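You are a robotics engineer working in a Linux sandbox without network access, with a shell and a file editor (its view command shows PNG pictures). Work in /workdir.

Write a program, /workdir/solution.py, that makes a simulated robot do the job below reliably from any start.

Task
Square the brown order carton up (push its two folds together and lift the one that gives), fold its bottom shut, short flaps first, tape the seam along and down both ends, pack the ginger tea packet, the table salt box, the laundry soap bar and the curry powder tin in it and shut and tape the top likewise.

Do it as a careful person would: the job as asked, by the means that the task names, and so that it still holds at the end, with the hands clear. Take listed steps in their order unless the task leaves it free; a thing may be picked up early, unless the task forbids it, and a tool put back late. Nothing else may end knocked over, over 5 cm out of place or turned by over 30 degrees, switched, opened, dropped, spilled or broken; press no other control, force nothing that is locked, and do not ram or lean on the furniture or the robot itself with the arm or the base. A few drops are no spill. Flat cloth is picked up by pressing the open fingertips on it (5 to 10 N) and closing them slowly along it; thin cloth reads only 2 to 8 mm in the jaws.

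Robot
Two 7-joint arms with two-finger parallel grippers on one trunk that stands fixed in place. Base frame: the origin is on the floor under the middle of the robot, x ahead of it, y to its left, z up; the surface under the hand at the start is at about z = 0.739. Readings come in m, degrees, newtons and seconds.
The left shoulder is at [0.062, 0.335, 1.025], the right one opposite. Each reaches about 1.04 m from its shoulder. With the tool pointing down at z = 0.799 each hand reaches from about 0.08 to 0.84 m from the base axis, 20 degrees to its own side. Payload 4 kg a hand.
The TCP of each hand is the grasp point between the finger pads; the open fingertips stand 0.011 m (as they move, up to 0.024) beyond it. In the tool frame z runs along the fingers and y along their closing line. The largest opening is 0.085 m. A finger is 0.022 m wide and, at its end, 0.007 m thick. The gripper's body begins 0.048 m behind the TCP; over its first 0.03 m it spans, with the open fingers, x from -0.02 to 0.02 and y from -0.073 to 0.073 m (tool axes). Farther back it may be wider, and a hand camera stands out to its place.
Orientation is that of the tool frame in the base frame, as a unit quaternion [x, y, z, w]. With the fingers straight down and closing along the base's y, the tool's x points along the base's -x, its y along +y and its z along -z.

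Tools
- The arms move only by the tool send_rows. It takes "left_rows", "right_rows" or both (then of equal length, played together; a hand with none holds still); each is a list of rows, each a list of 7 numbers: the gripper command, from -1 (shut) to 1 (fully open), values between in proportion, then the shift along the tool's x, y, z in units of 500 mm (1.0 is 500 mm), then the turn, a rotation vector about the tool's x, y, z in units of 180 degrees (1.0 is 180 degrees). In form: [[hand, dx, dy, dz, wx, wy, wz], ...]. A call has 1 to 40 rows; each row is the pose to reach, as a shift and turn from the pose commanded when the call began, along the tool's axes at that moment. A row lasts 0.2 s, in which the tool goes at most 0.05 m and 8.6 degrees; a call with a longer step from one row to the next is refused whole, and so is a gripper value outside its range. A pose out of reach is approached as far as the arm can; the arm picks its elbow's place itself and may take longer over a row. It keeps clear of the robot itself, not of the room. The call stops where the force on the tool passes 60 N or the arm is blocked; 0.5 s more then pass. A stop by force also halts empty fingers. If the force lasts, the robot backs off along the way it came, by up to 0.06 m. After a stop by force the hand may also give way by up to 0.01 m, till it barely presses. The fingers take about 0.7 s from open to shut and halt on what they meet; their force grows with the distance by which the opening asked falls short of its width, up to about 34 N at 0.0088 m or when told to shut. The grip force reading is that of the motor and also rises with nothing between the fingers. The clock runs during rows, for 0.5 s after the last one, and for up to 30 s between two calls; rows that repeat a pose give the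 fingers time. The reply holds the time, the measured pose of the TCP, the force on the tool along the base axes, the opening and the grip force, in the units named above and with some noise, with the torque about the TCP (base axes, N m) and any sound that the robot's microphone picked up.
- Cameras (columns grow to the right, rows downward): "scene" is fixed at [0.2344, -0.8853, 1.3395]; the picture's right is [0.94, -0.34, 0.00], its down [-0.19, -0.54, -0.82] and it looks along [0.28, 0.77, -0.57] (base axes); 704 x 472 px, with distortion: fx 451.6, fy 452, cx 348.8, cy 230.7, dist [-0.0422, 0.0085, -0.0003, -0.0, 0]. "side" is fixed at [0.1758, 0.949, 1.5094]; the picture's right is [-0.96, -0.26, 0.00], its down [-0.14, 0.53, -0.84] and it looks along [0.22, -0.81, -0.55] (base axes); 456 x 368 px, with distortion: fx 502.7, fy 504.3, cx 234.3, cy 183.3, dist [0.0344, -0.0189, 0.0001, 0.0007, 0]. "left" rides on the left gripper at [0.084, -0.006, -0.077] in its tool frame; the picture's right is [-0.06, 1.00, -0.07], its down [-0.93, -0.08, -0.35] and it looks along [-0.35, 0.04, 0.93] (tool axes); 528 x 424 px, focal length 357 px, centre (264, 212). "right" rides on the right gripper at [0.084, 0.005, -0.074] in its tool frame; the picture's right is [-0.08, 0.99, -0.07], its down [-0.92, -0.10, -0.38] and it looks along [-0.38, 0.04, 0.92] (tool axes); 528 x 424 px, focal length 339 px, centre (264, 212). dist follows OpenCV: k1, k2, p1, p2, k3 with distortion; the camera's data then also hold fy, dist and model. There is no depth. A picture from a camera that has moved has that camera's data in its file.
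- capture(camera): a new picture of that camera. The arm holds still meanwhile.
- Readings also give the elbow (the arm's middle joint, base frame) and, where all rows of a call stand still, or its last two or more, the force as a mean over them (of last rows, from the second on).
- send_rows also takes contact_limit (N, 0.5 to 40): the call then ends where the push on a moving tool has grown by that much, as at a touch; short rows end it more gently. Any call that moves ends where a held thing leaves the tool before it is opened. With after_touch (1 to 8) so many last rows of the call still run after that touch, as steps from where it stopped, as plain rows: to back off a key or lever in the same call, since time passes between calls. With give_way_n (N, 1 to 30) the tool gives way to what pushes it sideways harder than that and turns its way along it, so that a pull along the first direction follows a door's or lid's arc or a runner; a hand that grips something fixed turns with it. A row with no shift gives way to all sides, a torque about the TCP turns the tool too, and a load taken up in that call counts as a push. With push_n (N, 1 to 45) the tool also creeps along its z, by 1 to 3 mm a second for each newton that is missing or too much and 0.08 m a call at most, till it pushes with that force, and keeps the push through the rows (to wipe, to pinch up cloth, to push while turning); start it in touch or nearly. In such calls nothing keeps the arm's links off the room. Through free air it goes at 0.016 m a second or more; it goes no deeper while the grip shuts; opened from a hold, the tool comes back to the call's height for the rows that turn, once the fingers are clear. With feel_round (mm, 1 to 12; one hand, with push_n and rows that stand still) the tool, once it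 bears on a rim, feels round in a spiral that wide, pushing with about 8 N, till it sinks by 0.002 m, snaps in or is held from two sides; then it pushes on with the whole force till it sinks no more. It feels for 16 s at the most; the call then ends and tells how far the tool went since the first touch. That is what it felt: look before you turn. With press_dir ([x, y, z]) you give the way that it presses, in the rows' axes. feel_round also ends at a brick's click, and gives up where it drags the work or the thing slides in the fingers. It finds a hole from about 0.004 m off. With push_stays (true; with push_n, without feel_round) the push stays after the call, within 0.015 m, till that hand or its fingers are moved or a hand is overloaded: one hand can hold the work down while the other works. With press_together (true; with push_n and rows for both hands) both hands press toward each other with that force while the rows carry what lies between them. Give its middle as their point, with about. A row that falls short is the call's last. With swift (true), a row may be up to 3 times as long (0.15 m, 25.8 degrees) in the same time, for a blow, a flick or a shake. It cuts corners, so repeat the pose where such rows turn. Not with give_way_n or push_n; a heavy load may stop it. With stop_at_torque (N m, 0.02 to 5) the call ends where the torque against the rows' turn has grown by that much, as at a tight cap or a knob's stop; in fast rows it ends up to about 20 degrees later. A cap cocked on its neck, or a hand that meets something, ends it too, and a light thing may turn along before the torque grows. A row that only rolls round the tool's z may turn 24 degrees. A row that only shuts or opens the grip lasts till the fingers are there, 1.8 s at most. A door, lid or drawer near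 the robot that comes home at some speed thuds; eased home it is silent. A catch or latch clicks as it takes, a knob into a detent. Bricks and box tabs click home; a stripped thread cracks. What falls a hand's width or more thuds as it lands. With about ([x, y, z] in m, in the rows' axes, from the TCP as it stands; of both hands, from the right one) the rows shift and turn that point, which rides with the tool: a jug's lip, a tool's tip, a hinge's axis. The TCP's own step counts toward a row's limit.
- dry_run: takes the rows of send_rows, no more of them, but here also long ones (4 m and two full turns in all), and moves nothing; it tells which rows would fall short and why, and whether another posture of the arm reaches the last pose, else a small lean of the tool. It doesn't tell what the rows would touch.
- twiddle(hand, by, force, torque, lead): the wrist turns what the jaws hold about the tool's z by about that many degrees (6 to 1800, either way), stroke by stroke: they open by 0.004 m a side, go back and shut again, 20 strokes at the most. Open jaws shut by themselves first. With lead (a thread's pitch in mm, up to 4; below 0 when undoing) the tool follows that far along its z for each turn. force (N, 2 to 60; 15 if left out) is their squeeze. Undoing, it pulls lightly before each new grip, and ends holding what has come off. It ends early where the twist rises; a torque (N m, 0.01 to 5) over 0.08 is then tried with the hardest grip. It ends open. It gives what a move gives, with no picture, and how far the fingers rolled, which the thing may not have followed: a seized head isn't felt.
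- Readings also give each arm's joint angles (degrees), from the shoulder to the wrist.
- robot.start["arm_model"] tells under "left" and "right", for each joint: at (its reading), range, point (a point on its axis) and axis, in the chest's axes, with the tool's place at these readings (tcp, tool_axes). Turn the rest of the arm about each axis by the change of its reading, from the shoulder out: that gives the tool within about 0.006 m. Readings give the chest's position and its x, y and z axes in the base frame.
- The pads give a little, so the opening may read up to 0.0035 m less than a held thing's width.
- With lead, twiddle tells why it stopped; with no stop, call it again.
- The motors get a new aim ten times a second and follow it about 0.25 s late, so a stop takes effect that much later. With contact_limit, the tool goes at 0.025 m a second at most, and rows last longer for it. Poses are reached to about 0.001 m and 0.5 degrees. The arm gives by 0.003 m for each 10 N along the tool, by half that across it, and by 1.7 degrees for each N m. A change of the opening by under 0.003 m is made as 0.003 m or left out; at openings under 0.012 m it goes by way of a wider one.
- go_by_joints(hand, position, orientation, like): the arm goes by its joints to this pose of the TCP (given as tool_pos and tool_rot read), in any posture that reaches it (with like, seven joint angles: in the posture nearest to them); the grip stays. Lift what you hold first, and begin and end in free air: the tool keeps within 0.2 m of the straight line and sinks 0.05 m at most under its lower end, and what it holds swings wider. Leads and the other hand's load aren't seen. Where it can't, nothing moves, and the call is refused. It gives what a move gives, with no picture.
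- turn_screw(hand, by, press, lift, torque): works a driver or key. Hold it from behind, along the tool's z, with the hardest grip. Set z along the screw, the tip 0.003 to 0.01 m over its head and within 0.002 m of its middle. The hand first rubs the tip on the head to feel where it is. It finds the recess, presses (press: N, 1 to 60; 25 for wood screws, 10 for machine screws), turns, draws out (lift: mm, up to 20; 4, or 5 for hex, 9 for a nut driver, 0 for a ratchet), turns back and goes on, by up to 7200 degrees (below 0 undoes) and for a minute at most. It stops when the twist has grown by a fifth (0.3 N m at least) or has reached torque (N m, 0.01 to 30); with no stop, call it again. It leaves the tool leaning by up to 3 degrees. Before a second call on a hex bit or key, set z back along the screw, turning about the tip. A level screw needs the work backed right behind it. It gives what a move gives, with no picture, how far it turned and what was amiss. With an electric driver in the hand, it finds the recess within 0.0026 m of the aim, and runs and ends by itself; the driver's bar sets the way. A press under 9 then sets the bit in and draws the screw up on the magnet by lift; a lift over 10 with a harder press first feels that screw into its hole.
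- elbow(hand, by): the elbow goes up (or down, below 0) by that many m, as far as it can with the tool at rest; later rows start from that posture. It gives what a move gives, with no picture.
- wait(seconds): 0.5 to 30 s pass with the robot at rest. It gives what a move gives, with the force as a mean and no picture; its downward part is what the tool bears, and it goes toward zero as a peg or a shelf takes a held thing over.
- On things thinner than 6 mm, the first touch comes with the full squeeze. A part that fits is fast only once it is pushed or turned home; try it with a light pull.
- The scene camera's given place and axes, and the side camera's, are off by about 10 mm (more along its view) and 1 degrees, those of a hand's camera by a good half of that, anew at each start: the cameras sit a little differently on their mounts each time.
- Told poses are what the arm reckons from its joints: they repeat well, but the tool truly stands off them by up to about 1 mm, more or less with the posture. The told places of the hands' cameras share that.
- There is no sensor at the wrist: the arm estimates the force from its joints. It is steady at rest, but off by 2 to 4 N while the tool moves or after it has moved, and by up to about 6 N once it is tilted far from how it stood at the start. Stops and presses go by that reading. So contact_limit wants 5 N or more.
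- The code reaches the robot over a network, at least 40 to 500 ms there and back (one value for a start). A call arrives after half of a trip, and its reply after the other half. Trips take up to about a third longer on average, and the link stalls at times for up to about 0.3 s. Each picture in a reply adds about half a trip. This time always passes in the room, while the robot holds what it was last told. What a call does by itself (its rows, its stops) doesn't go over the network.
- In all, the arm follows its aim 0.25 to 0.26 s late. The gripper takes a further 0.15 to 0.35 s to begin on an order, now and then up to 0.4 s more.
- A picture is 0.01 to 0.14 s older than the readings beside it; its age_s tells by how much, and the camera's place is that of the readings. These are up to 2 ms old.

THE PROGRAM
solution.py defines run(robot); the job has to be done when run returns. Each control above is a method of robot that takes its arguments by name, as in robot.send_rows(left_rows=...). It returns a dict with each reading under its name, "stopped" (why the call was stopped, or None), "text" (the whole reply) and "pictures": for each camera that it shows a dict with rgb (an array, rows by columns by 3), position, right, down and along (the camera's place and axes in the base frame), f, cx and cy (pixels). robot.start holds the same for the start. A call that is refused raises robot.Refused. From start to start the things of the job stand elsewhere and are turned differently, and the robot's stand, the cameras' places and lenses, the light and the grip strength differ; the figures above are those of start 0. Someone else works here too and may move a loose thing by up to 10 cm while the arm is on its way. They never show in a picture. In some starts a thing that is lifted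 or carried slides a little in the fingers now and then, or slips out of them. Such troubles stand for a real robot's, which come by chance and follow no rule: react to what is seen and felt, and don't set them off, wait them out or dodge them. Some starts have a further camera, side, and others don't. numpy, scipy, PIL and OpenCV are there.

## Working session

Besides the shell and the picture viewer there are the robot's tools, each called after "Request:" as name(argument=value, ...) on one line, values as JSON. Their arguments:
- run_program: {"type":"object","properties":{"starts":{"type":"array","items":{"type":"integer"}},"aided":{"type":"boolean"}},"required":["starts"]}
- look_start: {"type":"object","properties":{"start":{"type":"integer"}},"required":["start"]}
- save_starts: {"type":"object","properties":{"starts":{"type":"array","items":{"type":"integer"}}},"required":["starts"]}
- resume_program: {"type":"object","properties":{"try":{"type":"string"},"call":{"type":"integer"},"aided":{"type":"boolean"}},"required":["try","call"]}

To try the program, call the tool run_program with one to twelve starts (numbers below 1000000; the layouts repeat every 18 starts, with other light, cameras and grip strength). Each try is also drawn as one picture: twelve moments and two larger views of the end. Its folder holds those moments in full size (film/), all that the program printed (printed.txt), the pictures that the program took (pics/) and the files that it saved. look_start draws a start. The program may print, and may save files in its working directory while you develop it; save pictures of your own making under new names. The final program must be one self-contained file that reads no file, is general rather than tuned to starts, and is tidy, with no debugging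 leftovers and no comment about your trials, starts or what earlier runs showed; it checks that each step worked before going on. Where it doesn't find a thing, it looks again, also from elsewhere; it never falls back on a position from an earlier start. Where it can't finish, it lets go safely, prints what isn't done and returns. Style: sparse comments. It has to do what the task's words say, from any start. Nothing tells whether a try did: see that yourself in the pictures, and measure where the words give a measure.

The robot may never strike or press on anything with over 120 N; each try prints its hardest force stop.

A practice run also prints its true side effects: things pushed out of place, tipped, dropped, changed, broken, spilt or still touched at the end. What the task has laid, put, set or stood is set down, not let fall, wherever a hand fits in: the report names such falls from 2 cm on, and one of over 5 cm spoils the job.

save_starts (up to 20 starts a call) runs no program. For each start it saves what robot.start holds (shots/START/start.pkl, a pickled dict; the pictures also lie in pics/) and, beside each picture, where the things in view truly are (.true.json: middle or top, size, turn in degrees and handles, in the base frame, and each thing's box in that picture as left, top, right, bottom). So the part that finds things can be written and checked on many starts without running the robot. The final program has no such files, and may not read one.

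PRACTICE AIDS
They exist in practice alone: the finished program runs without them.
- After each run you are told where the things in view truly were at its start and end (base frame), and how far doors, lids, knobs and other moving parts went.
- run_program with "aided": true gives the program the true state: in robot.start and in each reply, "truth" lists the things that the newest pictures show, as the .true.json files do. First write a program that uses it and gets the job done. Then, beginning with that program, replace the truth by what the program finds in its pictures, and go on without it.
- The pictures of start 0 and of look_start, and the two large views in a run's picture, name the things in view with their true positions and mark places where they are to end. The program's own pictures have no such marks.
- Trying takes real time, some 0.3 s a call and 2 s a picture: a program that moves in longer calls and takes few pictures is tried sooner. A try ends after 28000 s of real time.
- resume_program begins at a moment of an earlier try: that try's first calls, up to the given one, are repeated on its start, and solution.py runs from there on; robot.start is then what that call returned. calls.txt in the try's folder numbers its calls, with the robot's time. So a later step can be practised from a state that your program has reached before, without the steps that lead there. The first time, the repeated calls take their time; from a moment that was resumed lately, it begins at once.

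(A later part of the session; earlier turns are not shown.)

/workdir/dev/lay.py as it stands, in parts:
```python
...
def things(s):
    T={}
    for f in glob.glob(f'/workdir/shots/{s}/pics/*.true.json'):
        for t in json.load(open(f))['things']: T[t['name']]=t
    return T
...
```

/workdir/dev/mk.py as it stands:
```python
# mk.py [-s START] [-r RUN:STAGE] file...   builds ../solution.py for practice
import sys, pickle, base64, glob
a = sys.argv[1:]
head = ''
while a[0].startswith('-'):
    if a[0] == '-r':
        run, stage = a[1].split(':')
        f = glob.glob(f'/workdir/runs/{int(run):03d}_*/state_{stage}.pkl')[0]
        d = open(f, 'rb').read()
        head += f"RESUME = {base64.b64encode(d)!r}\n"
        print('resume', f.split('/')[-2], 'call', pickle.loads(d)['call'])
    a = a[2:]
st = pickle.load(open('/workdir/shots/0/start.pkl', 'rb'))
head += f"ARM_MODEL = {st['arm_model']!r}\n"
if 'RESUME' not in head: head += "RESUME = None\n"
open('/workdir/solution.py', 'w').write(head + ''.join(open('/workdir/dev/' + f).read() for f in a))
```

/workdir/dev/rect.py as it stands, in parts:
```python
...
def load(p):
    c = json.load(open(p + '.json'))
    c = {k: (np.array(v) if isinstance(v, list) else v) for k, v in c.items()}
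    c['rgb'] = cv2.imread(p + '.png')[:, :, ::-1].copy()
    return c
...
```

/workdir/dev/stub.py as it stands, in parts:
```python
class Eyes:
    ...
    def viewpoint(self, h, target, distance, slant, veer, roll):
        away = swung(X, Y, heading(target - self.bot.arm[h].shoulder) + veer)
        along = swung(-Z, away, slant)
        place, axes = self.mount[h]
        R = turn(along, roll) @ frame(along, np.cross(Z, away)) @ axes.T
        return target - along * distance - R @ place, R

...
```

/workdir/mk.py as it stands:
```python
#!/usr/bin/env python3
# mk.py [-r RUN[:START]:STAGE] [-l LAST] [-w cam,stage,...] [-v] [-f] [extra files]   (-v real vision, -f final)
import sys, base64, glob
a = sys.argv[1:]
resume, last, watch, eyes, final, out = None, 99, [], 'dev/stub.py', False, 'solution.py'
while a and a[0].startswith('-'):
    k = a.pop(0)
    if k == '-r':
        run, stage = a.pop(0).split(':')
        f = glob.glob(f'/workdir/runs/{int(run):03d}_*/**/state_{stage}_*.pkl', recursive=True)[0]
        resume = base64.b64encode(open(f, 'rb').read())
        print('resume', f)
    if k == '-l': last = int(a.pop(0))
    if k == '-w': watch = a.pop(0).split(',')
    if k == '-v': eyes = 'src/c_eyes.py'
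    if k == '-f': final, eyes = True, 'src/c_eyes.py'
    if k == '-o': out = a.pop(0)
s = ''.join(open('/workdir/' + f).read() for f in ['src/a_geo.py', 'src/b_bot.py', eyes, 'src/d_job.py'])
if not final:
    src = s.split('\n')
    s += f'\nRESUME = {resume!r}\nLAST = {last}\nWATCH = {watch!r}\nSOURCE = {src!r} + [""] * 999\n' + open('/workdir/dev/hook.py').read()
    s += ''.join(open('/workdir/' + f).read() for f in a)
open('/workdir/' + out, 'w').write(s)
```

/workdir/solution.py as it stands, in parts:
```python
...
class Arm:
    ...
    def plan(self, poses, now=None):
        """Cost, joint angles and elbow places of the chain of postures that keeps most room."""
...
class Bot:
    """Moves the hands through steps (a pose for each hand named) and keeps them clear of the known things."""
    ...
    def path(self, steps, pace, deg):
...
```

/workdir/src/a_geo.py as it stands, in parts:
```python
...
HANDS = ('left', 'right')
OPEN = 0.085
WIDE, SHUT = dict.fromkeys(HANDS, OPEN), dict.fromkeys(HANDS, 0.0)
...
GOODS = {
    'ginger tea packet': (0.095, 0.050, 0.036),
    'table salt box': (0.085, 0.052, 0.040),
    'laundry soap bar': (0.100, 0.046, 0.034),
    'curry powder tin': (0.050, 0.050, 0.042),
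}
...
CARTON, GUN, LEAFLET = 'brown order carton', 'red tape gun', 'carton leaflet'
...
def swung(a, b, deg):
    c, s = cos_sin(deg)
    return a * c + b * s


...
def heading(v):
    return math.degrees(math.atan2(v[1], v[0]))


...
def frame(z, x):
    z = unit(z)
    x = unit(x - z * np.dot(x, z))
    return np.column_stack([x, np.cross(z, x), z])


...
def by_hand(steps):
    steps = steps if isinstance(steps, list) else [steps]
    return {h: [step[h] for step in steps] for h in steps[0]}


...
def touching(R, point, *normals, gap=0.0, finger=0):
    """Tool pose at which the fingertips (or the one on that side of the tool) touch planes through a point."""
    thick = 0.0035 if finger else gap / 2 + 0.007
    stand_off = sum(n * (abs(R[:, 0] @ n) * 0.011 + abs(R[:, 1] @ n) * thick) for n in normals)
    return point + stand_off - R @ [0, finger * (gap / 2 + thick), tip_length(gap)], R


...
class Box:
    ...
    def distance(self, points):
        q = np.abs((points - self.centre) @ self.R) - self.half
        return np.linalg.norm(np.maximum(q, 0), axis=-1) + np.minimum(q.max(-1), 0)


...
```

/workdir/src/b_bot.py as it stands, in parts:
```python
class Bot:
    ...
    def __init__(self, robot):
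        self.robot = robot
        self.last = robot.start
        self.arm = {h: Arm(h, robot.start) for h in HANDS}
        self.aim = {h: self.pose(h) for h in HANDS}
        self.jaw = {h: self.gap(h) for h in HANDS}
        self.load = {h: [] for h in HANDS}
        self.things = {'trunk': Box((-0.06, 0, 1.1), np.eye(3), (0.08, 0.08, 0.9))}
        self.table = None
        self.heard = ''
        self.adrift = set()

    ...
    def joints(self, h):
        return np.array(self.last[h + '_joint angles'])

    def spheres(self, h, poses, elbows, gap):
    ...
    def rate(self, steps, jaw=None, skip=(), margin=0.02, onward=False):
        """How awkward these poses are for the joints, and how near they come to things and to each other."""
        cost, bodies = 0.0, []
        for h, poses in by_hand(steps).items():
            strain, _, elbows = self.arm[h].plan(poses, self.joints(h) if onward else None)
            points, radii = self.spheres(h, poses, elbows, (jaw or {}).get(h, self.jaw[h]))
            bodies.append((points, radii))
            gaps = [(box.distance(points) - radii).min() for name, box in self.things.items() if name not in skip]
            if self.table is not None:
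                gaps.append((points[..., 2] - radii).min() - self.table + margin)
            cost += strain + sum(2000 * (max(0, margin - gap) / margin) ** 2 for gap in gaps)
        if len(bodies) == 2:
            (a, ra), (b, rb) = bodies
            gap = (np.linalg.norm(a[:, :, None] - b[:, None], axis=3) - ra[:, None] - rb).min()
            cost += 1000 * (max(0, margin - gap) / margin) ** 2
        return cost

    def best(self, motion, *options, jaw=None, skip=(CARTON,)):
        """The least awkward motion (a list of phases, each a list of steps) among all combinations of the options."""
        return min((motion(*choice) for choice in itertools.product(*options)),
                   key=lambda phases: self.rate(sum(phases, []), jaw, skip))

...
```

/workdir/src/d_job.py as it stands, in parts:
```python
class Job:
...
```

```bash
cd /workdir && cat > dev/fake.py <<'E'
# offline kinematic stand-in: python3 dev/fake.py START...   (uses /tmp/sol.py built by mk.py -o)
import sys, pickle, os, numpy as np, json, glob, itertools
sys.path.insert(0, '/workdir/dev')
from lay import things
from scipy.spatial.transform import Rotation
S = {}
exec(compile(open('/workdir/dev/_sol.py').read(), 'solution.py', 'exec'), S)
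class Fake:
    class Refused(Exception): pass
    def __init__(s, n):
        s.start = pickle.load(open(f'/workdir/shots/{n}/start.pkl', 'rb'))
        s.T = things(n)
        f = f'/workdir/dev/lay_{n}.json'
        if os.path.exists(f): s.T.update(json.load(open(f)))
        c = np.array(s.T['brown order carton']['centre'])
        s.T.setdefault('red tape gun', dict(name='red tape gun', centre=(c + [0.03, -0.43, 0.027]).tolist(), yaw=10, size=S['GUN_SIZE']))
        s.T.setdefault('carton leaflet', dict(name='carton leaflet', centre=(c + [0.35, -0.07, 0.13]).tolist(), yaw=-90, size=[0.42, 0.193, 0.265]))
        s.r = dict(s.start); s.r['stopped'] = None
        s.arm = {h: S['Arm'](h, s.start) for h in S['HANDS']}
        s.n = 0
    def capture(s, camera):
        s.n += 1
        return {'truth': list(s.T.values()) if s.n < 4 else []}
    def send_rows(s, **k):
        r = s.r = dict(s.r)
        for h in S['HANDS']:
            if h + '_rows' in k:
                p, R = np.array(r[h + '_tool_pos']), Rotation.from_quat(r[h + '_tool_rot']).as_matrix()
                P = [(p, R)] + [(p + R @ np.array(w[1:4]) * 0.5, R @ Rotation.from_rotvec(np.array(w[4:]) * np.pi).as_matrix()) for w in k[h + '_rows']]
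                cost, q, _ = s.arm[h].plan(P, np.array(r[h + '_joint angles']))
                if cost > 400: print('   !! strain', h, round(cost), q[0].round(), q[-1].round())
                r[h + '_tool_pos'], r[h + '_tool_rot'], r[h + '_joint angles'] = P[-1][0], Rotation.from_matrix(P[-1][1]).as_quat(), q[-1]
                r[h + '_finger_gap'] = (k[h + '_rows'][-1][0] + 1) * 0.0425
                n = len(P)
        r['t'] += 0.2 * n + 0.6
        return r
if __name__ == '__main__':
    os.makedirs('/tmp/fk', exist_ok=True); os.chdir('/tmp/fk')
    S['carton_truth_'] = S['carton_truth']
    def ct(T):
        if 'brown order carton' not in T: return None
        t = T['brown order carton']; u = -S['turn'](S['Z'], t['yaw'])[:, 0]
        return S['Carton'](np.array(t['centre']) - u * 0.0765 + [0, 0, 0.004], S['frame'](np.cross(u, S['Z']), u), 2)
    S['carton_truth'] = ct
    for n in sys.argv[1:]:
        print('########', n)
        S['run'](Fake(int(n)))
E
python3 - <<'E'
p='/workdir/dev/hook.py'
s=open(p).read()
s=s.replace("""[:34]}"
""","""[:34]}"
            if any(f.name == 'travel' for f in st): where = f[0].name + ':travel'
""")
s+='''
_attempt = Bot.attempt
def attempt(self, steps, **k):
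    if k.get('pace') == 0.048:
        fr = sys._getframe(1).f_locals
        c = min(w[0] for w in fr['ways'])
        if c > 900: print('   !! way cost', fr['h'], round(c))
    return _attempt(self, steps, **k)
Bot.attempt = attempt
'''
open(p,'w').write(s)
E
./mk.py -o dev/_sol.py && time python3 dev/fake.py 0 | grep -v '^[0-9]' | cut -c1-220
```

```text
######## 0
===== 0 find the things call 0 cpu 1
   !! way cost left 6245
   !! strain left 6165 [  4.  24. -42.  81.  16.  81. 134.] [ 11.  28. -15.  35.   3. 123. 173.]
   !! way cost right 12856
   !! strain right 1179 [-36.  26. -66.  91.  24.  79. 148.] [ -9.  23.   0.  53.   2. 114. -92.]
   !! strain right 6412 [ -9.  23.   0.  53.   2. 114. -92.] [  -7.   26.   15.   38.   -2.  123. -171.]
   carton off belief by [0. 0. 0.] 0.0 corner 2
   carton off belief by [0. 0. 0.] 0.0 corner 2
   !! way cost left 11602
   !! strain left 6165 [ 11.  28. -15.  35.   3. 123. 173.] [ 24.  35. -32.  73.  -8.  56. 131.]
   !! way cost left 6574
   !! way cost left 12755
   !! strain left 6168 [  40.   32.  -34.   75.   31.   58. -113.] [ 11.  28. -15.  35.   3. 123. 173.]
   !! way cost right 11922
   !! strain right 6412 [  -7.   26.   15.   38.   -2.  123. -171.] [ 101.   32.   83.  105.    1.   73. -165.]
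   !! way cost right 6485
   !! way cost right 12680
   !! strain right 6412 [-107.   21.  -56.  116.  -17.   68. -143.] [  -7.   26.   15.   38.   -2.  123. -171.]
===== 1 make room for the carton call 16 cpu 1
===== 2 square the carton up call 16 cpu 1
   !! way cost right 12066
   !! strain right 6412 [  -7.   26.   15.   38.   -2.  123. -171.] [-34.  20. -50.  82.  12.  94.  91.]
   best square motion [(16, (0, 1)), (64, (0, -1)), (68, (12, 1))]
   !! way cost left 5301
   !! strain left 6168 [ 11.  28. -15.  35.   3. 123. 173.] [ -20.   24.  -48.  108.   19.   57. -103.]
===== 3 turn it bottom up call 29 cpu 2
   !! way cost left 6341
   !! strain left 4937 [   6.   31.  -37.   91.   -1.   49. -125.] [ 11.  27. -15.  38.   2. 121. 166.]
   !! strain left 6169 [ 11.  27. -15.  38.   2. 121. 166.] [ 11.  28. -15.  35.   3. 123. 173.]
   !! way cost right 6258
   best tumble motion [(413, (-42, 40)), (1135, (-42, 30)), (2109, (-55, 40))]
   !! way cost left 5229
   !! strain left 6169 [ 11.  28. -15.  35.   3. 123. 173.] [  1.  66. -71. 121. 153.  46. -52.]
===== 4 line it up for the tape call 40 cpu 2
   !! way cost left 6546
   !! strain left 6173 [  0.  56. -24.  74. -43.  78.  67.] [ 11.  28. -15.  35.   3. 123. 173.]
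   !! way cost right 6648
   best line_up motion [(54, (90, 1, 1, 0, -20)), (54, (90, -1, 1, 0, -20)), (129, (90, 1, -1, 0, -20))]
   !! way cost left 5261
   !! strain left 6173 [ 11.  28. -15.  35.   3. 123. 173.] [ 37.  45. -25.  42.  18.  96. -54.]
===== 5 fold the bottom shut call 50 cpu 3
   !! way cost left 6399
   !! strain left 3384 [  54.   49.  -24.   33.   18.  100. -156.] [ 18.  27. -15.  41.   3. 118. 127.]
   !! strain left 6175 [ 18.  27. -15.  41.   3. 118. 127.] [ 11.  28. -15.  35.   3. 123. 173.]
   !! way cost right 6242
   best shut short_motion [(14015, ('left', -1, 1, 10, 0)), (14015, ('left', -1, -1, 10, 0)), (16009, ('left', -1, 1, 10, 25))]
   best shut short_motion [(5, ('right', -1, 1, 10, 25)), (5, ('right', -1, -1, 10, 25)), (7, ('right', -1, 1, 10, 0))]
   !! way cost left 5205
   !! strain left 6175 [ 11.  28. -15.  35.   3. 123. 173.] [ 53.  28. -38.  85.  55.  63.  68.]
   best shut long_motion [(0, ('left', 35, 1, 62)), (3, ('left', 45, 1, 62)), (3, ('left', 45, -1, 62))]
   !! way cost left 24960
   best shut long_motion [(0, ('right', 25, 1, 90)), (0, ('right', 25, -1, 90)), (0, ('right', 35, 1, 90))]
   !! way cost right 19965
===== 6 tape the bottom call 70 cpu 4
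   !! way cost right 24242
   !! way cost right 24132
   !! way cost right 25694
   !! way cost right 6428
===== 7 turn it upright call 90 cpu 4
   !! way cost left 6373
   !! strain left 1394 [  15.   31.  -35.   80.   -0.   56. -133.] [ 13.  25. -16.  44.   1. 114. 131.]
   !! strain left 6179 [ 13.  25. -16.  44.   1. 114. 131.] [ 11.  28. -15.  35.   3. 123. 173.]
   !! way cost right 6330
   best tumble motion [(226, (-35, 30)), (287, (-45, 40)), (364, (-45, 30))]
   !! way cost left 5197
   !! strain left 6179 [ 11.  28. -15.  35.   3. 123. 173.] [-26.  77. -89. 124. 133.  30. -22.]
   !! way cost left 6372
   !! strain left 6181 [  1.  60. -23.  80. -55.  73.  73.] [ 11.  28. -15.  35.   3. 123. 173.]
   !! way cost right 6334
   best tumble motion [(318, (-45, 40)), (1280, (-55, 40)), (1701, (-35, 40))]
   !! way cost left 5197
   !! strain left 6181 [ 11.  28. -15.  35.   3. 123. 173.] [-16.  62. -75. 131. 156.  42. -51.]
===== 8 spread the top flaps call 111 cpu 5
   !! way cost left 6329
   !! strain left 6184 [  4.  62. -23.  75. -44.  70.  75.] [ 11.  28. -15.  35.   3. 123. 173.]
   !! way cost right 6293
   best spread motion [(0, (20,)), (0, (30,))]
   !! way cost left 5350
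   !! strain left 6184 [ 11.  28. -15.  35.   3. 123. 173.] [-39.  20. -54. 106.  -3.  58. -94.]
===== 9 pack the goods call 120 cpu 6
   !! way cost left 6357
   !! strain left 1256 [  23.   38.  -31.   72.    5.   59. -137.] [ 13.  26. -16.  44.   2. 114. 137.]
   !! strain left 6185 [ 13.  26. -16.  44.   2. 114. 137.] [ 11.  28. -15.  35.   3. 123. 173.]
   !! way cost right 6226
   !! way cost left 5157
   !! strain left 6185 [ 11.  28. -15.  35.   3. 123. 173.] [  4.  26. -45. 111.  15.  54. 135.]
   best transfer motion [(3, ('left', 180, 5, -90)), (3, ('right', 0, 0, -90)), (3, ('right', 0, 5, -90))]
   !! way cost right 6518
   !! strain right 6403 [ -60.   13. -108.  102.   35.   78. -126.] [  -7.   26.   15.   38.   -2.  123. -171.]
   !! way cost left 6454
   !! way cost left 7020
   !! way cost left 6574
   best transfer motion [(185, ('left', 0, 10, -90)), (185, ('left', 180, 10, -90)), (242, ('right', 0, 10, 90))]
   !! way cost left 6510
   !! way cost left 7174
   !! way cost left 6562
   best transfer motion [(3, ('right', 0, 0, 90)), (3, ('right', 0, 5, 90)), (3, ('right', 0, 10, 90))]
   !! way cost left 12699
   !! strain left 6187 [  5.  42. -29.  83.  -2.  59.  98.] [ 11.  28. -15.  35.   3. 123. 173.]
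   !! way cost right 14672
   !! strain right 6403 [  -7.   26.   15.   38.   -2.  123. -171.] [  4.  27. -38.  77.  18.  86.  41.]
   !! way cost right 7868
   !! way cost left 5141
   !! strain left 6187 [ 11.  28. -15.  35.   3. 123. 173.] [-27.  33. -56. 105.  25.  62. 152.]
   best transfer motion [(1, ('left', 240, 10, -90)), (2, ('left', 210, 5, -90)), (2, ('left', 240, 5, -90))]
   !! way cost right 6625
   !! strain right 6400 [ -9.  29. -38.  85.  18.  72.  59.] [  -7.   26.   15.   38.   -2.  123. -171.]
   !! strain right 6400 [  -7.   26.   15.   38.   -2.  123. -171.] [  -7.   26.   15.   38.   -2.  123. -171.]
   !! way cost left 6481
   !! way cost left 6836
===== 10 fold the top shut call 173 cpu 7
   !! way cost left 12731
   !! strain left 6189 [ 42.  47. -25.  48.  13.  79.  30.] [ 11.  28. -15.  35.   3. 123. 173.]
   !! way cost right 12074
   !! strain right 6400 [  -7.   26.   15.   38.   -2.  123. -171.] [-46.  13. -78.  89.  17.  90.  76.]
   best shut short_motion [(11722, ('left', -1, 1, 10, 0)), (11722, ('left', -1, -1, 10, 0)), (14670, ('left', -1, 1, 10, 25))]
   best shut short_motion [(5, ('right', -1, 1, 10, 25)), (5, ('right', -1, -1, 10, 25)), (7, ('right', -1, 1, 10, 0))]
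   !! way cost left 6290
   !! strain left 6189 [ 11.  28. -15.  35.   3. 123. 173.] [ 54.  33. -35.  93.  62.  56.  57.]
   best shut long_motion [(7, ('left', 35, 1, 62)), (12, ('left', 45, 1, 62)), (12, ('left', 45, -1, 62))]
   !! way cost left 25327
   best shut long_motion [(12, ('right', 25, 1, 90)), (12, ('right', 25, -1, 90)), (12, ('right', 35, 1, 90))]
   !! way cost right 23027
===== 11 tape the top call 194 cpu 8
   !! way cost right 2604
   !! way cost right 2572
   !! way cost right 8467
===== 100 end call 214 cpu 8
real	0m8.087s
user	0m8.200s
sys	0m0.091s
```

```bash
cd /workdir && sed -i 's/frame(along, np.cross(Z, away))/frame(along, np.cross(away, Z))/' dev/stub.py && python3 - <<'E'
p='/workdir/src/b_bot.py'
s=open(p).read()
old=s[s.index('        cost, bodies = 0.0, []'):s.index('    def best(')]
s=s.replace(old,'''        cost, bodies, gaps, tracks = 0.0, [], [], by_hand(steps)
        for h, poses in tracks.items():
            resting = all(pose is self.aim[h] for pose in poses)
            poses = poses[:1] if resting else poses
            strain, _, elbows = self.arm[h].plan(poses, self.joints(h) if onward else None)
            points, radii = self.spheres(h, poses, elbows, (jaw or {}).get(h, self.jaw[h]))
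            bodies.append((points, radii))
            if not resting:
                cost += strain
                gaps += [(box.distance(points) - radii).min(1) for name, box in self.things.items() if name not in skip]
                gaps.append((points[..., 2] - radii).min(1) - self.table + margin)
        if len(bodies) == 2:
            (a, ra), (b, rb) = bodies
            gaps.append((np.linalg.norm(a[:, :, None] - b[:, None], axis=3) - ra[:, None] - rb).min((1, 2)))
        return cost + sum(500 * (np.maximum(0, 1 - gap / margin) ** 2).sum() for gap in gaps)

''').replace('self.table = None','self.table = 0.74')
open(p,'w').write(s)
E
./mk.py -o dev/_sol.py && time python3 dev/fake.py 0 | grep -v '^[0-9]' | cut -c1-220
```

```text
######## 0
===== 0 find the things call 0 cpu 0
   carton off belief by [0. 0. 0.] 0.0 corner 2
   carton off belief by [0. 0. 0.] 0.0 corner 2
===== 1 make room for the carton call 15 cpu 1
===== 2 square the carton up call 15 cpu 1
   best square motion [(16, (0, 1)), (64, (0, -1)), (68, (12, 1))]
===== 3 turn it bottom up call 26 cpu 1
   best tumble motion [(413, (-42, 40)), (1135, (-42, 30)), (2109, (-55, 40))]
===== 4 line it up for the tape call 36 cpu 2
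   best line_up motion [(54, (90, 1, 1, 0, -20)), (54, (90, -1, 1, 0, -20)), (129, (90, 1, -1, 0, -20))]
===== 5 fold the bottom shut call 46 cpu 2
   best shut short_motion [(14014, ('left', -1, 1, 10, 0)), (14014, ('left', -1, -1, 10, 0)), (16008, ('left', -1, 1, 10, 25))]
   best shut short_motion [(5, ('right', -1, 1, 10, 25)), (5, ('right', -1, -1, 10, 25)), (7, ('right', -1, 1, 10, 0))]
   best shut long_motion [(0, ('left', 35, 1, 62)), (3, ('left', 45, 1, 62)), (3, ('left', 45, -1, 62))]
   best shut long_motion [(0, ('right', 25, 1, 90)), (0, ('right', 25, -1, 90)), (0, ('right', 35, 1, 90))]
===== 6 tape the bottom call 65 cpu 3
   !! way cost right 2500
   !! way cost right 4745
===== 7 turn it upright call 85 cpu 3
   best tumble motion [(226, (-35, 30)), (287, (-45, 40)), (364, (-45, 30))]
   best tumble motion [(316, (-45, 40)), (946, (-35, 30)), (986, (-35, 40))]
===== 8 spread the top flaps call 105 cpu 4
   best spread motion [(0, (20,)), (0, (30,))]
===== 9 pack the goods call 113 cpu 4
   best transfer motion [(3, ('left', 180, 5, -90)), (3, ('right', 0, 0, -90)), (3, ('right', 0, 5, -90))]
   best transfer motion [(185, ('left', 0, 10, -90)), (185, ('left', 180, 10, -90)), (242, ('right', 0, 10, 90))]
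   best transfer motion [(3, ('right', 0, 0, 90)), (3, ('right', 0, 5, 90)), (3, ('right', 0, 10, 90))]
   !! way cost right 1063
   best transfer motion [(1, ('left', 240, 10, -90)), (2, ('left', 210, 5, -90)), (2, ('left', 240, 5, -90))]
===== 10 fold the top shut call 163 cpu 6
   best shut short_motion [(11721, ('left', -1, 1, 10, 0)), (11721, ('left', -1, -1, 10, 0)), (14670, ('left', -1, 1, 10, 25))]
   best shut short_motion [(5, ('right', -1, 1, 10, 25)), (5, ('right', -1, -1, 10, 25)), (7, ('right', -1, 1, 10, 0))]
   best shut long_motion [(7, ('left', 35, 1, 62)), (12, ('left', 45, 1, 62)), (12, ('left', 45, -1, 62))]
   best shut long_motion [(0, ('right', 25, 1, 90)), (0, ('right', 25, -1, 90)), (0, ('right', 35, 1, 90))]
===== 11 tape the top call 182 cpu 6
   !! way cost right 2273
===== 100 end call 202 cpu 7
real	0m6.431s
user	0m6.545s
sys	0m0.092s
```

```bash
cd /workdir && cat >> dev/hook.py <<'E'

_room = Job.make_room
def make_room(self):
    _room(self)
    print('   station', self.station, round(heading(self.seam)) % 360, 'flat', self.things[CARTON].centre, 'goods', [round(float(self.things[n].distance(self.station)), 2) for n in GOODS])
Job.make_room = make_room
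E
cat > dev/sumfake.py <<'E'
import sys,re
for l in sys.stdin:
    if l.startswith('####'): print('\n'+l.split()[1], end=' ')
    elif 'station' in l: print(l.strip()[8:], end='\n    ')
    elif 'best' in l:
        m=re.search(r"best (\w+) (\w+) \[\((\d+), (\(.*?\))",l)
        if int(m[3])>150 or m[1]=='tumble' or m[2]=='short_motion': print(m[1][:2]+':'+m[3]+m[4].replace(' ','').replace("'left'",'L').replace("'right'",'R'), end=' ')
    elif 'strain' in l: print('!S'+l.split()[2][0]+l.split()[3], end=' ')
    elif 'way cost' in l: print('!W'+l.split()[3][0]+l.split()[4], end=' ')
    elif 'Error' in l or 'Trouble' in l: print(l)
E
./mk.py -o dev/_sol.py && python3 dev/fake.py $(seq 0 17) | python3 dev/sumfake.py
```

```text
0 [ 0.48  -0.21   0.759] 180 flat [ 0.459 -0.33   0.744] goods [0.28, 0.4, 0.17, 0.43]
    tu:413(-42,40) sh:14014(L,-1,1,10,0) sh:5(R,-1,1,10,25) !Wr2500 !Wr4745 tu:226(-35,30) tu:316(-45,40) tr:185(L,0,10,-90) !Wr1063 sh:11721(L,-1,1,10,0) sh:5(R,-1,1,10,25) !Wr2273 
1 [ 0.4   -0.12   0.759] 185 flat [ 0.37  -0.193  0.745] goods [0.19, 0.32, 0.22, 0.38]
    sq:1401(0,1) !Sr1395 !Sr1397 !Sr1379 tu:5612(-42,30) !Sl496 !Sl496 !Sr2261 !Sl2583 !Sr3024 sh:1206(L,-1,-1,10,0) sh:5(R,-1,1,10,25) !Wr2707 !Sr6587 !Sr6779 !Sr5979 !Sr6625 !Wr9917 !Sr6057 tu:1651(-20,30) !Wl1119 !Sl1010 !Sl1572 !Sl1412 tu:5912(-35,30) !Wl5465 !Sl5330 !Sl5376 !Sl4488 !Sl3206 sh:5299(L,-1,-1,10,0) sh:5(R,-1,1,10,25) !Wr3828 !Sr5552 !Sr5573 !Sr2787 !Sr7062 !Wr4307 !Sr7062 
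2 [ 0.55  -0.14   0.769] 185 flat [ 0.556 -0.155  0.755] goods [0.18, 0.32, 0.31, 0.18]
    sq:2819(0,1) !Sl1465 !Sl5372 !Sl5372 tu:2859(-42,30) !Wr1702 !Sr1596 !Sr1649 !Sr1599 !Sl607 !Sr2021 sh:13709(L,-1,1,10,0) sh:5(R,-1,1,10,25) !Wr3789 tu:326(-45,30) tu:660(-55,55) !Wr6083 !Wr5834 tr:190(L,0,10,-85) sh:6017(L,-1,1,10,0) sh:5(R,-1,1,10,25) 
3 [ 0.55  -0.2    0.754] 175 flat [ 0.556 -0.316  0.74 ] goods [0.14, 0.17, 0.37, 0.24]
    tu:1071(-55,40) !Sr513 !Sr513 !Sl691 li:274(85,1,1,0,-20) sh:26991(L,-1,1,10,0) sh:5(R,-1,1,10,25) !Wr1618 !Wr5634 tu:454(-35,30) tu:2696(-55,40) !Sr430 !Sr794 !Sr794 !Wr5474 !Wr5820 !Wr3003 tr:10063(L,0,10,-95) !Wl10496 !Sl10108 !Sl10108 !Sl10108 !Wl3899 !Sl10108 sh:20371(L,-1,1,10,0) sh:5(R,-1,1,10,25) !Wr2943 
4 [ 0.5   -0.21   0.756] 185 flat [ 0.48  -0.299  0.742] goods [0.17, 0.21, 0.12, 0.2]
    sq:674(12,1) !Sr675 !Sr672 !Sr448 tu:5691(-42,40) !Wr2637 !Sr2511 !Sr3266 !Sr5059 !Sr5579 !Sr1026 !Sr1026 li:222(95,1,1,0,-20) sh:15619(L,-1,1,10,0) sh:5(R,-1,1,10,25) !Wr4877 tu:490(-55,40) tu:728(-45,40) !Wl1499 tr:243(R,0,10,95) !Wr3440 !Wr4353 sh:13536(L,-1,1,10,0) sh:5(R,-1,1,10,25) 
5 [ 0.38 -0.17  0.75] 190 flat [ 0.372 -0.213  0.736] goods [0.37, 0.19, 0.17, 0.25]
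    sq:597(0,1) tu:3857(-42,30) !Wl2743 !Sl2544 !Sl3679 !Sl3752 !Sl3719 sh:7135(L,-1,-1,10,0) sh:5(R,-1,1,10,25) !Wr5101 !Sr1999 !Sr2111 !Sr1289 !Sr2059 !Wr5121 !Sr1741 tu:4666(-20,30) !Wl4536 !Sl4397 !Sl4567 !Sl3929 !Sl1525 tu:9364(-35,40) !Wl6611 !Sl6485 !Sl6548 !Sl5565 !Sl2527 tr:398(R,0,10,-80) !Wr1406 !Wr1429 sh:13111(L,-1,-1,10,0) sh:5(R,-1,1,10,25) sh:214(L,35,1,62) !Wr3559 !Sr939 !Sr939 !Sr2256 !Sr2256 
6 [ 0.45  -0.12   0.763] 185 flat [ 0.413 -0.122  0.749] goods [0.29, 0.22, 0.24, 0.34]
    tu:1612(-42,30) !Sl523 !Sl1104 !Sr509 !Sl1104 !Sr509 sh:233(L,-1,1,10,0) sh:5(R,-1,1,10,25) !Wr2314 !Sr2140 !Sr2350 !Sr1807 !Sr2182 !Wr5906 !Sr1752 tu:251(-20,30) tu:915(-35,30) !Sl502 !Sl546 !Wr933 !Wr2301 sh:4079(L,-1,-1,10,0) sh:5(R,-1,1,10,25) !Wr3523 !Sr1443 !Sr1493 !Sr2657 !Sr2657 
7 [ 0.55  -0.12   0.764] 185 flat [ 0.712 -0.267  0.75 ] goods [0.19, 0.06, 0.28, 0.08]
    tu:360(-42,40) sh:10130(L,-1,1,10,0) sh:5(R,-1,1,10,25) !Wr9303 !Sr9187 !Sr9187 !Sr6408 !Sr9187 !Wr12096 !Sr11781 !Wr11630 !Sr8267 !Sr8267 !Sr6408 !Sr10258 !Wr3554 !Sr10258 tu:288(-45,30) tu:1850(-55,55) tr:593(L,0,0,-85) !Wl932 !Wr11749 !Wr14534 !Wl7841 !Wl9009 sh:2103(L,-1,1,10,0) sh:5(R,-1,1,10,25) !Wr9303 !Sr9184 !Sr9184 !Sr6403 !Sr9184 !Wr2702 !Sr9184 !Wr8484 !Sr8263 !Sr8263 !Sr6403 !Sr10255 
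8 [0.51  0.    0.765] 180 flat [ 0.502 -0.264  0.751] goods [-0.01, 0.12, 0.07, 0.18]
    tu:1431(-42,30) !Sl915 !Sr715 sh:7(L,-1,1,10,0) sh:7(R,-1,1,10,0) !Wr6588 !Sr1293 !Sr1539 !Sr1059 !Sr1348 !Wr3484 !Sr971 tu:657(-35,30) tu:816(-55,40) !Wl3020 !Wl16338 !Wl16082 tr:689(L,0,0,-90) !Wl2541 !Wl2827 !Wl1973 !Wl5376 !Wl11818 sh:7(L,-1,1,10,0) sh:7(R,-1,1,10,0) !Wr2878 !Sr683 !Sr756 !Sr1905 !Wr1086 !Sr1905 
9 [ 0.48  -0.19   0.758] 185 flat [ 0.479 -0.32   0.744] goods [0.17, 0.19, 0.11, 0.28]
    tu:335(-42,40) sh:8382(L,-1,1,10,0) sh:5(R,-1,1,10,25) !Wr4372 tu:317(-35,30) tu:406(-45,40) !Wl2448 !Wl2398 !Wr2244 !Wr12565 sh:8536(L,-1,1,10,0) sh:5(R,-1,1,10,25) 
10 [ 0.55  -0.12   0.752] 175 flat [ 0.553 -0.267  0.738] goods [0.12, 0.11, 0.24, 0.18]
    sq:500(0,1) tu:497(-42,30) !Sl769 sh:13555(L,-1,1,10,0) sh:5(R,-1,1,10,25) !Wr11151 !Wr4398 tu:197(-20,30) tu:3372(-55,40) !Sr531 !Sr458 !Wl1697 !Wl1571 tr:313(R,0,10,85) !Wr10628 !Sr1499 !Wr12953 !Sr1498 sh:5711(L,-1,1,10,0) sh:5(R,-1,1,10,25) !Wr3554 
11 [ 0.49  -0.19   0.768] 180 flat [ 0.482 -0.283  0.754] goods [0.17, 0.35, 0.22, 0.2]
    tu:369(-42,40) sh:11946(L,-1,1,10,0) sh:5(R,-1,1,10,25) !Wr2222 !Wr4104 tu:215(-35,30) tu:1345(-55,40) !Sl409 !Sl409 !Sr618 !Sr618 !Wr2296 sh:8699(L,-1,1,10,0) sh:5(R,-1,1,10,25) !Wr2591 
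12 [ 0.46  -0.12   0.751] 180 flat [ 0.457 -0.212  0.737] goods [0.36, 0.17, 0.24, 0.32]
    tu:1895(-42,40) !Wl1785 !Sl1643 !Sl1643 sh:177(L,-1,1,10,0) sh:5(R,-1,1,10,25) !Wr3467 !Sr4413 !Sr4596 !Sr3691 !Sr4514 !Wr8726 !Sr4239 tu:249(-20,30) tu:435(-35,30) sh:2134(L,-1,1,10,0) sh:5(R,-1,1,10,25) !Wr3536 !Sr3255 !Sr3291 !Sr629 !Sr4868 !Wr2294 !Sr4868 
13 [0.52  0.15  0.768] 170 flat [ 0.514 -0.102  0.754] goods [-0.01, 0.13, 0.12, 0.15]
    tu:7303(-42,40) !Wl6229 !Sl6112 !Sl6112 !Sl4131 !Sl3704 !Wl17161 !Wr2569 sh:5(L,-1,1,10,25) sh:6479(R,-1,1,10,0) !Wr2947 !Wr3687 !Sr463 tu:579(-45,30) tu:2136(-55,40) !Wr931 !Sr807 !Sr807 !Sr714 !Wl4852 !Wl15909 !Wl16082 !Wl1867 !Wl5262 !Wl6321 !Wl3451 !Wl4524 sh:5(L,-1,1,10,25) sh:4783(R,-1,1,10,0) !Wr4722 
14 [ 0.49  -0.14   0.755] 185 flat [ 0.48  -0.234  0.741] goods [0.38, 0.17, 0.3, 0.19]
    sq:332(0,1) !Sl2577 !Sl2577 tu:7576(-42,30) !Wr4696 !Sr4574 !Sr4698 !Sr5623 !Sl754 !Sr6399 sh:519(L,-1,1,10,0) sh:5(R,-1,1,10,25) !Wr4367 tu:241(-35,30) tu:491(-35,40) !Wr4480 !Wr5399 sh:4663(L,-1,1,10,0) sh:5(R,-1,1,10,25) 
15 [ 0.41  -0.18   0.759] 180 flat [ 0.347 -0.258  0.745] goods [0.18, 0.26, 0.17, 0.33]
    sq:230(0,1) tu:3685(-42,40) !Wl3582 !Sl3445 !Sl3445 !Sl1234 !Sl1079 sh:3432(L,-1,1,10,0) sh:5(R,-1,1,10,25) !Sr5151 !Sr5320 !Sr4589 !Sr5181 !Wr7536 !Sr4644 tu:202(-20,30) tu:692(-35,30) sh:8132(L,-1,-1,10,0) sh:5(R,-1,1,10,25) !Wr1644 !Sr4203 !Sr4218 !Sr1616 !Sr5568 !Wr3294 !Sr5568 
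16 [ 0.55  -0.15   0.751] 170 flat [ 0.582 -0.244  0.737] goods [0.23, 0.11, 0.18, 0.22]
    sq:4697(24,1) !Sl2753 !Sl2753 !Sl3371 !Sl6200 !Sl6200 tu:14717(-42,55) !Wr9563 !Sr9424 !Sr10203 !Sr9865 !Sr8472 !Sr2383 !Sr7755 !Wr3632 !Sr7755 sh:20445(L,-1,1,10,0) sh:5(R,-1,1,10,25) !Wr3325 !Sr997 !Sr1187 !Sr419 !Sr1140 !Wr5149 !Sr966 tu:462(-45,40) tu:493(-45,40) !Wr1115 !Wr2539 !Wr2222 tr:271(R,240,10,80) !Wr2568 sh:12549(L,-1,1,10,0) sh:6(R,-1,1,10,25) !Wr1349 !Sr1483 !Sr1483 
17 [ 0.54  -0.12   0.764] 180 flat [ 0.54  -0.065  0.75 ] goods [0.36, 0.54, 0.44, 0.4]
    tu:3373(-42,30) !Wl3373 !Sl3241 !Sl3241 !Sl2393 !Sl2366 sh:10443(L,-1,1,10,0) sh:5(R,-1,1,10,25) !Wr1293 !Wr4044 tu:307(-35,40) tu:624(-45,40) !Wr5190 !Wr6335 tr:194(L,0,10,-90) sh:2369(L,-1,1,10,0) sh:5(R,-1,1,10,25) !Wr2625 
```

```bash
cd /workdir && cat > /tmp/t1.py <<'E'
import sys; sys.path.insert(0,'/workdir/dev')
from fake import *
globals().update({k:v for k,v in S.items() if not k.startswith('__')})
f=Fake(0); bot=Bot(f)
def go(x,y,face,half,z0,z1):
    side=swung(X,Y,face); ahead=np.cross(side,Z); out=''
    for h,n in zip(HANDS,(side,-side)):
        res=[]
        for roll,slope,cam in itertools.product(range(-70,1,10),(10,20,30,40,55),(1,-1)):
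            if cam==1 and slope>45: continue
            st=[]
            for r,z,d in [(0,z0+.06,.04),(0,z0,.03),(0,z0,0),(0,z0+.03,0),(22,.15,0),(45,.17,0),(67,.16,0),(90,z1+.03,0),(90,z1,0),(90,z1,.03),(90,z1+.06,.04)]:
                up=swung(Z,ahead,roll+r)
                st.append({h:touching(frame(-swung(n,up,slope),up*cam),np.array([x,y,.74+z])+n*(half+d),n,gap=OPEN)})
            res.append((round(bot.rate(st,WIDE)),roll,slope,cam))
        out+=f' {h[0]}{min(res)}'
    return out
for x,y in [(.38,-.17),(.41,-.18),(.4,-.12),(.46,-.12),(.48,-.21),(.55,-.12),(.55,-.2),(.58,-.25)]:
    print(x,y,'1',go(x,y,90,.109,.078,.126),'2',go(x,y,90,.079,.126,.109),'3',go(x,y,90,.079,.109,.055), '3b',go(x,y,110,.079,.109,.055))
E
python3 /tmp/t1.py
```

```text
0.38 -0.17 1  l(16, 0, 55, -1) r(0, -70, 10, -1) 2  l(7, 0, 40, -1) r(0, -70, 10, -1) 3  l(101, -20, 55, -1) r(8, -30, 20, -1) 3b  l(206, -60, 55, -1) r(0, -70, 30, -1)
0.41 -0.18 1  l(1, 0, 20, -1) r(0, -70, 10, -1) 2  l(0, 0, 10, -1) r(0, -70, 10, -1) 3  l(48, -20, 55, -1) r(0, -40, 20, -1) 3b  l(124, -70, 55, -1) r(0, -70, 30, -1)
0.4 -0.12 1  l(11, 0, 40, -1) r(0, -70, 10, -1) 2  l(3, 0, 40, -1) r(0, -70, 10, -1) 3  l(91, -30, 10, -1) r(22, -30, 20, -1) 3b  l(347, -10, 55, -1) r(0, -70, 30, -1)
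0.46 -0.12 1  l(0, -70, 10, -1) r(0, -70, 10, -1) 2  l(0, -50, 10, -1) r(0, -70, 10, -1) 3  l(9, -30, 20, -1) r(0, -40, 20, -1) 3b  l(160, -10, 55, -1) r(0, -70, 30, -1)
0.48 -0.21 1  l(0, -70, 10, -1) r(0, -70, 10, -1) 2  l(0, -70, 10, -1) r(0, -70, 10, -1) 3  l(3, -40, 20, -1) r(0, -70, 30, -1) 3b  l(85, -20, 40, -1) r(0, -70, 55, -1)
0.55 -0.12 1  l(0, -70, 10, -1) r(0, -70, 10, -1) 2  l(0, -70, 10, -1) r(0, -70, 10, -1) 3  l(0, -40, 20, -1) r(0, -70, 30, -1) 3b  l(42, -20, 40, -1) r(38, -70, 55, -1)
0.55 -0.2 1  l(0, -70, 10, -1) r(0, -70, 40, -1) 2  l(0, -70, 10, -1) r(0, -70, 10, -1) 3  l(0, -40, 20, -1) r(0, -70, 30, -1) 3b  l(19, -20, 30, -1) r(142, -70, 55, -1)
0.58 -0.25 1  l(0, -70, 10, -1) r(53, -70, 10, -1) 2  l(0, -70, 10, -1) r(14, -70, 40, -1) 3  l(0, -40, 20, -1) r(0, -70, 40, -1) 3b  l(5, -30, 20, -1) r(7030, -70, 55, -1)
```

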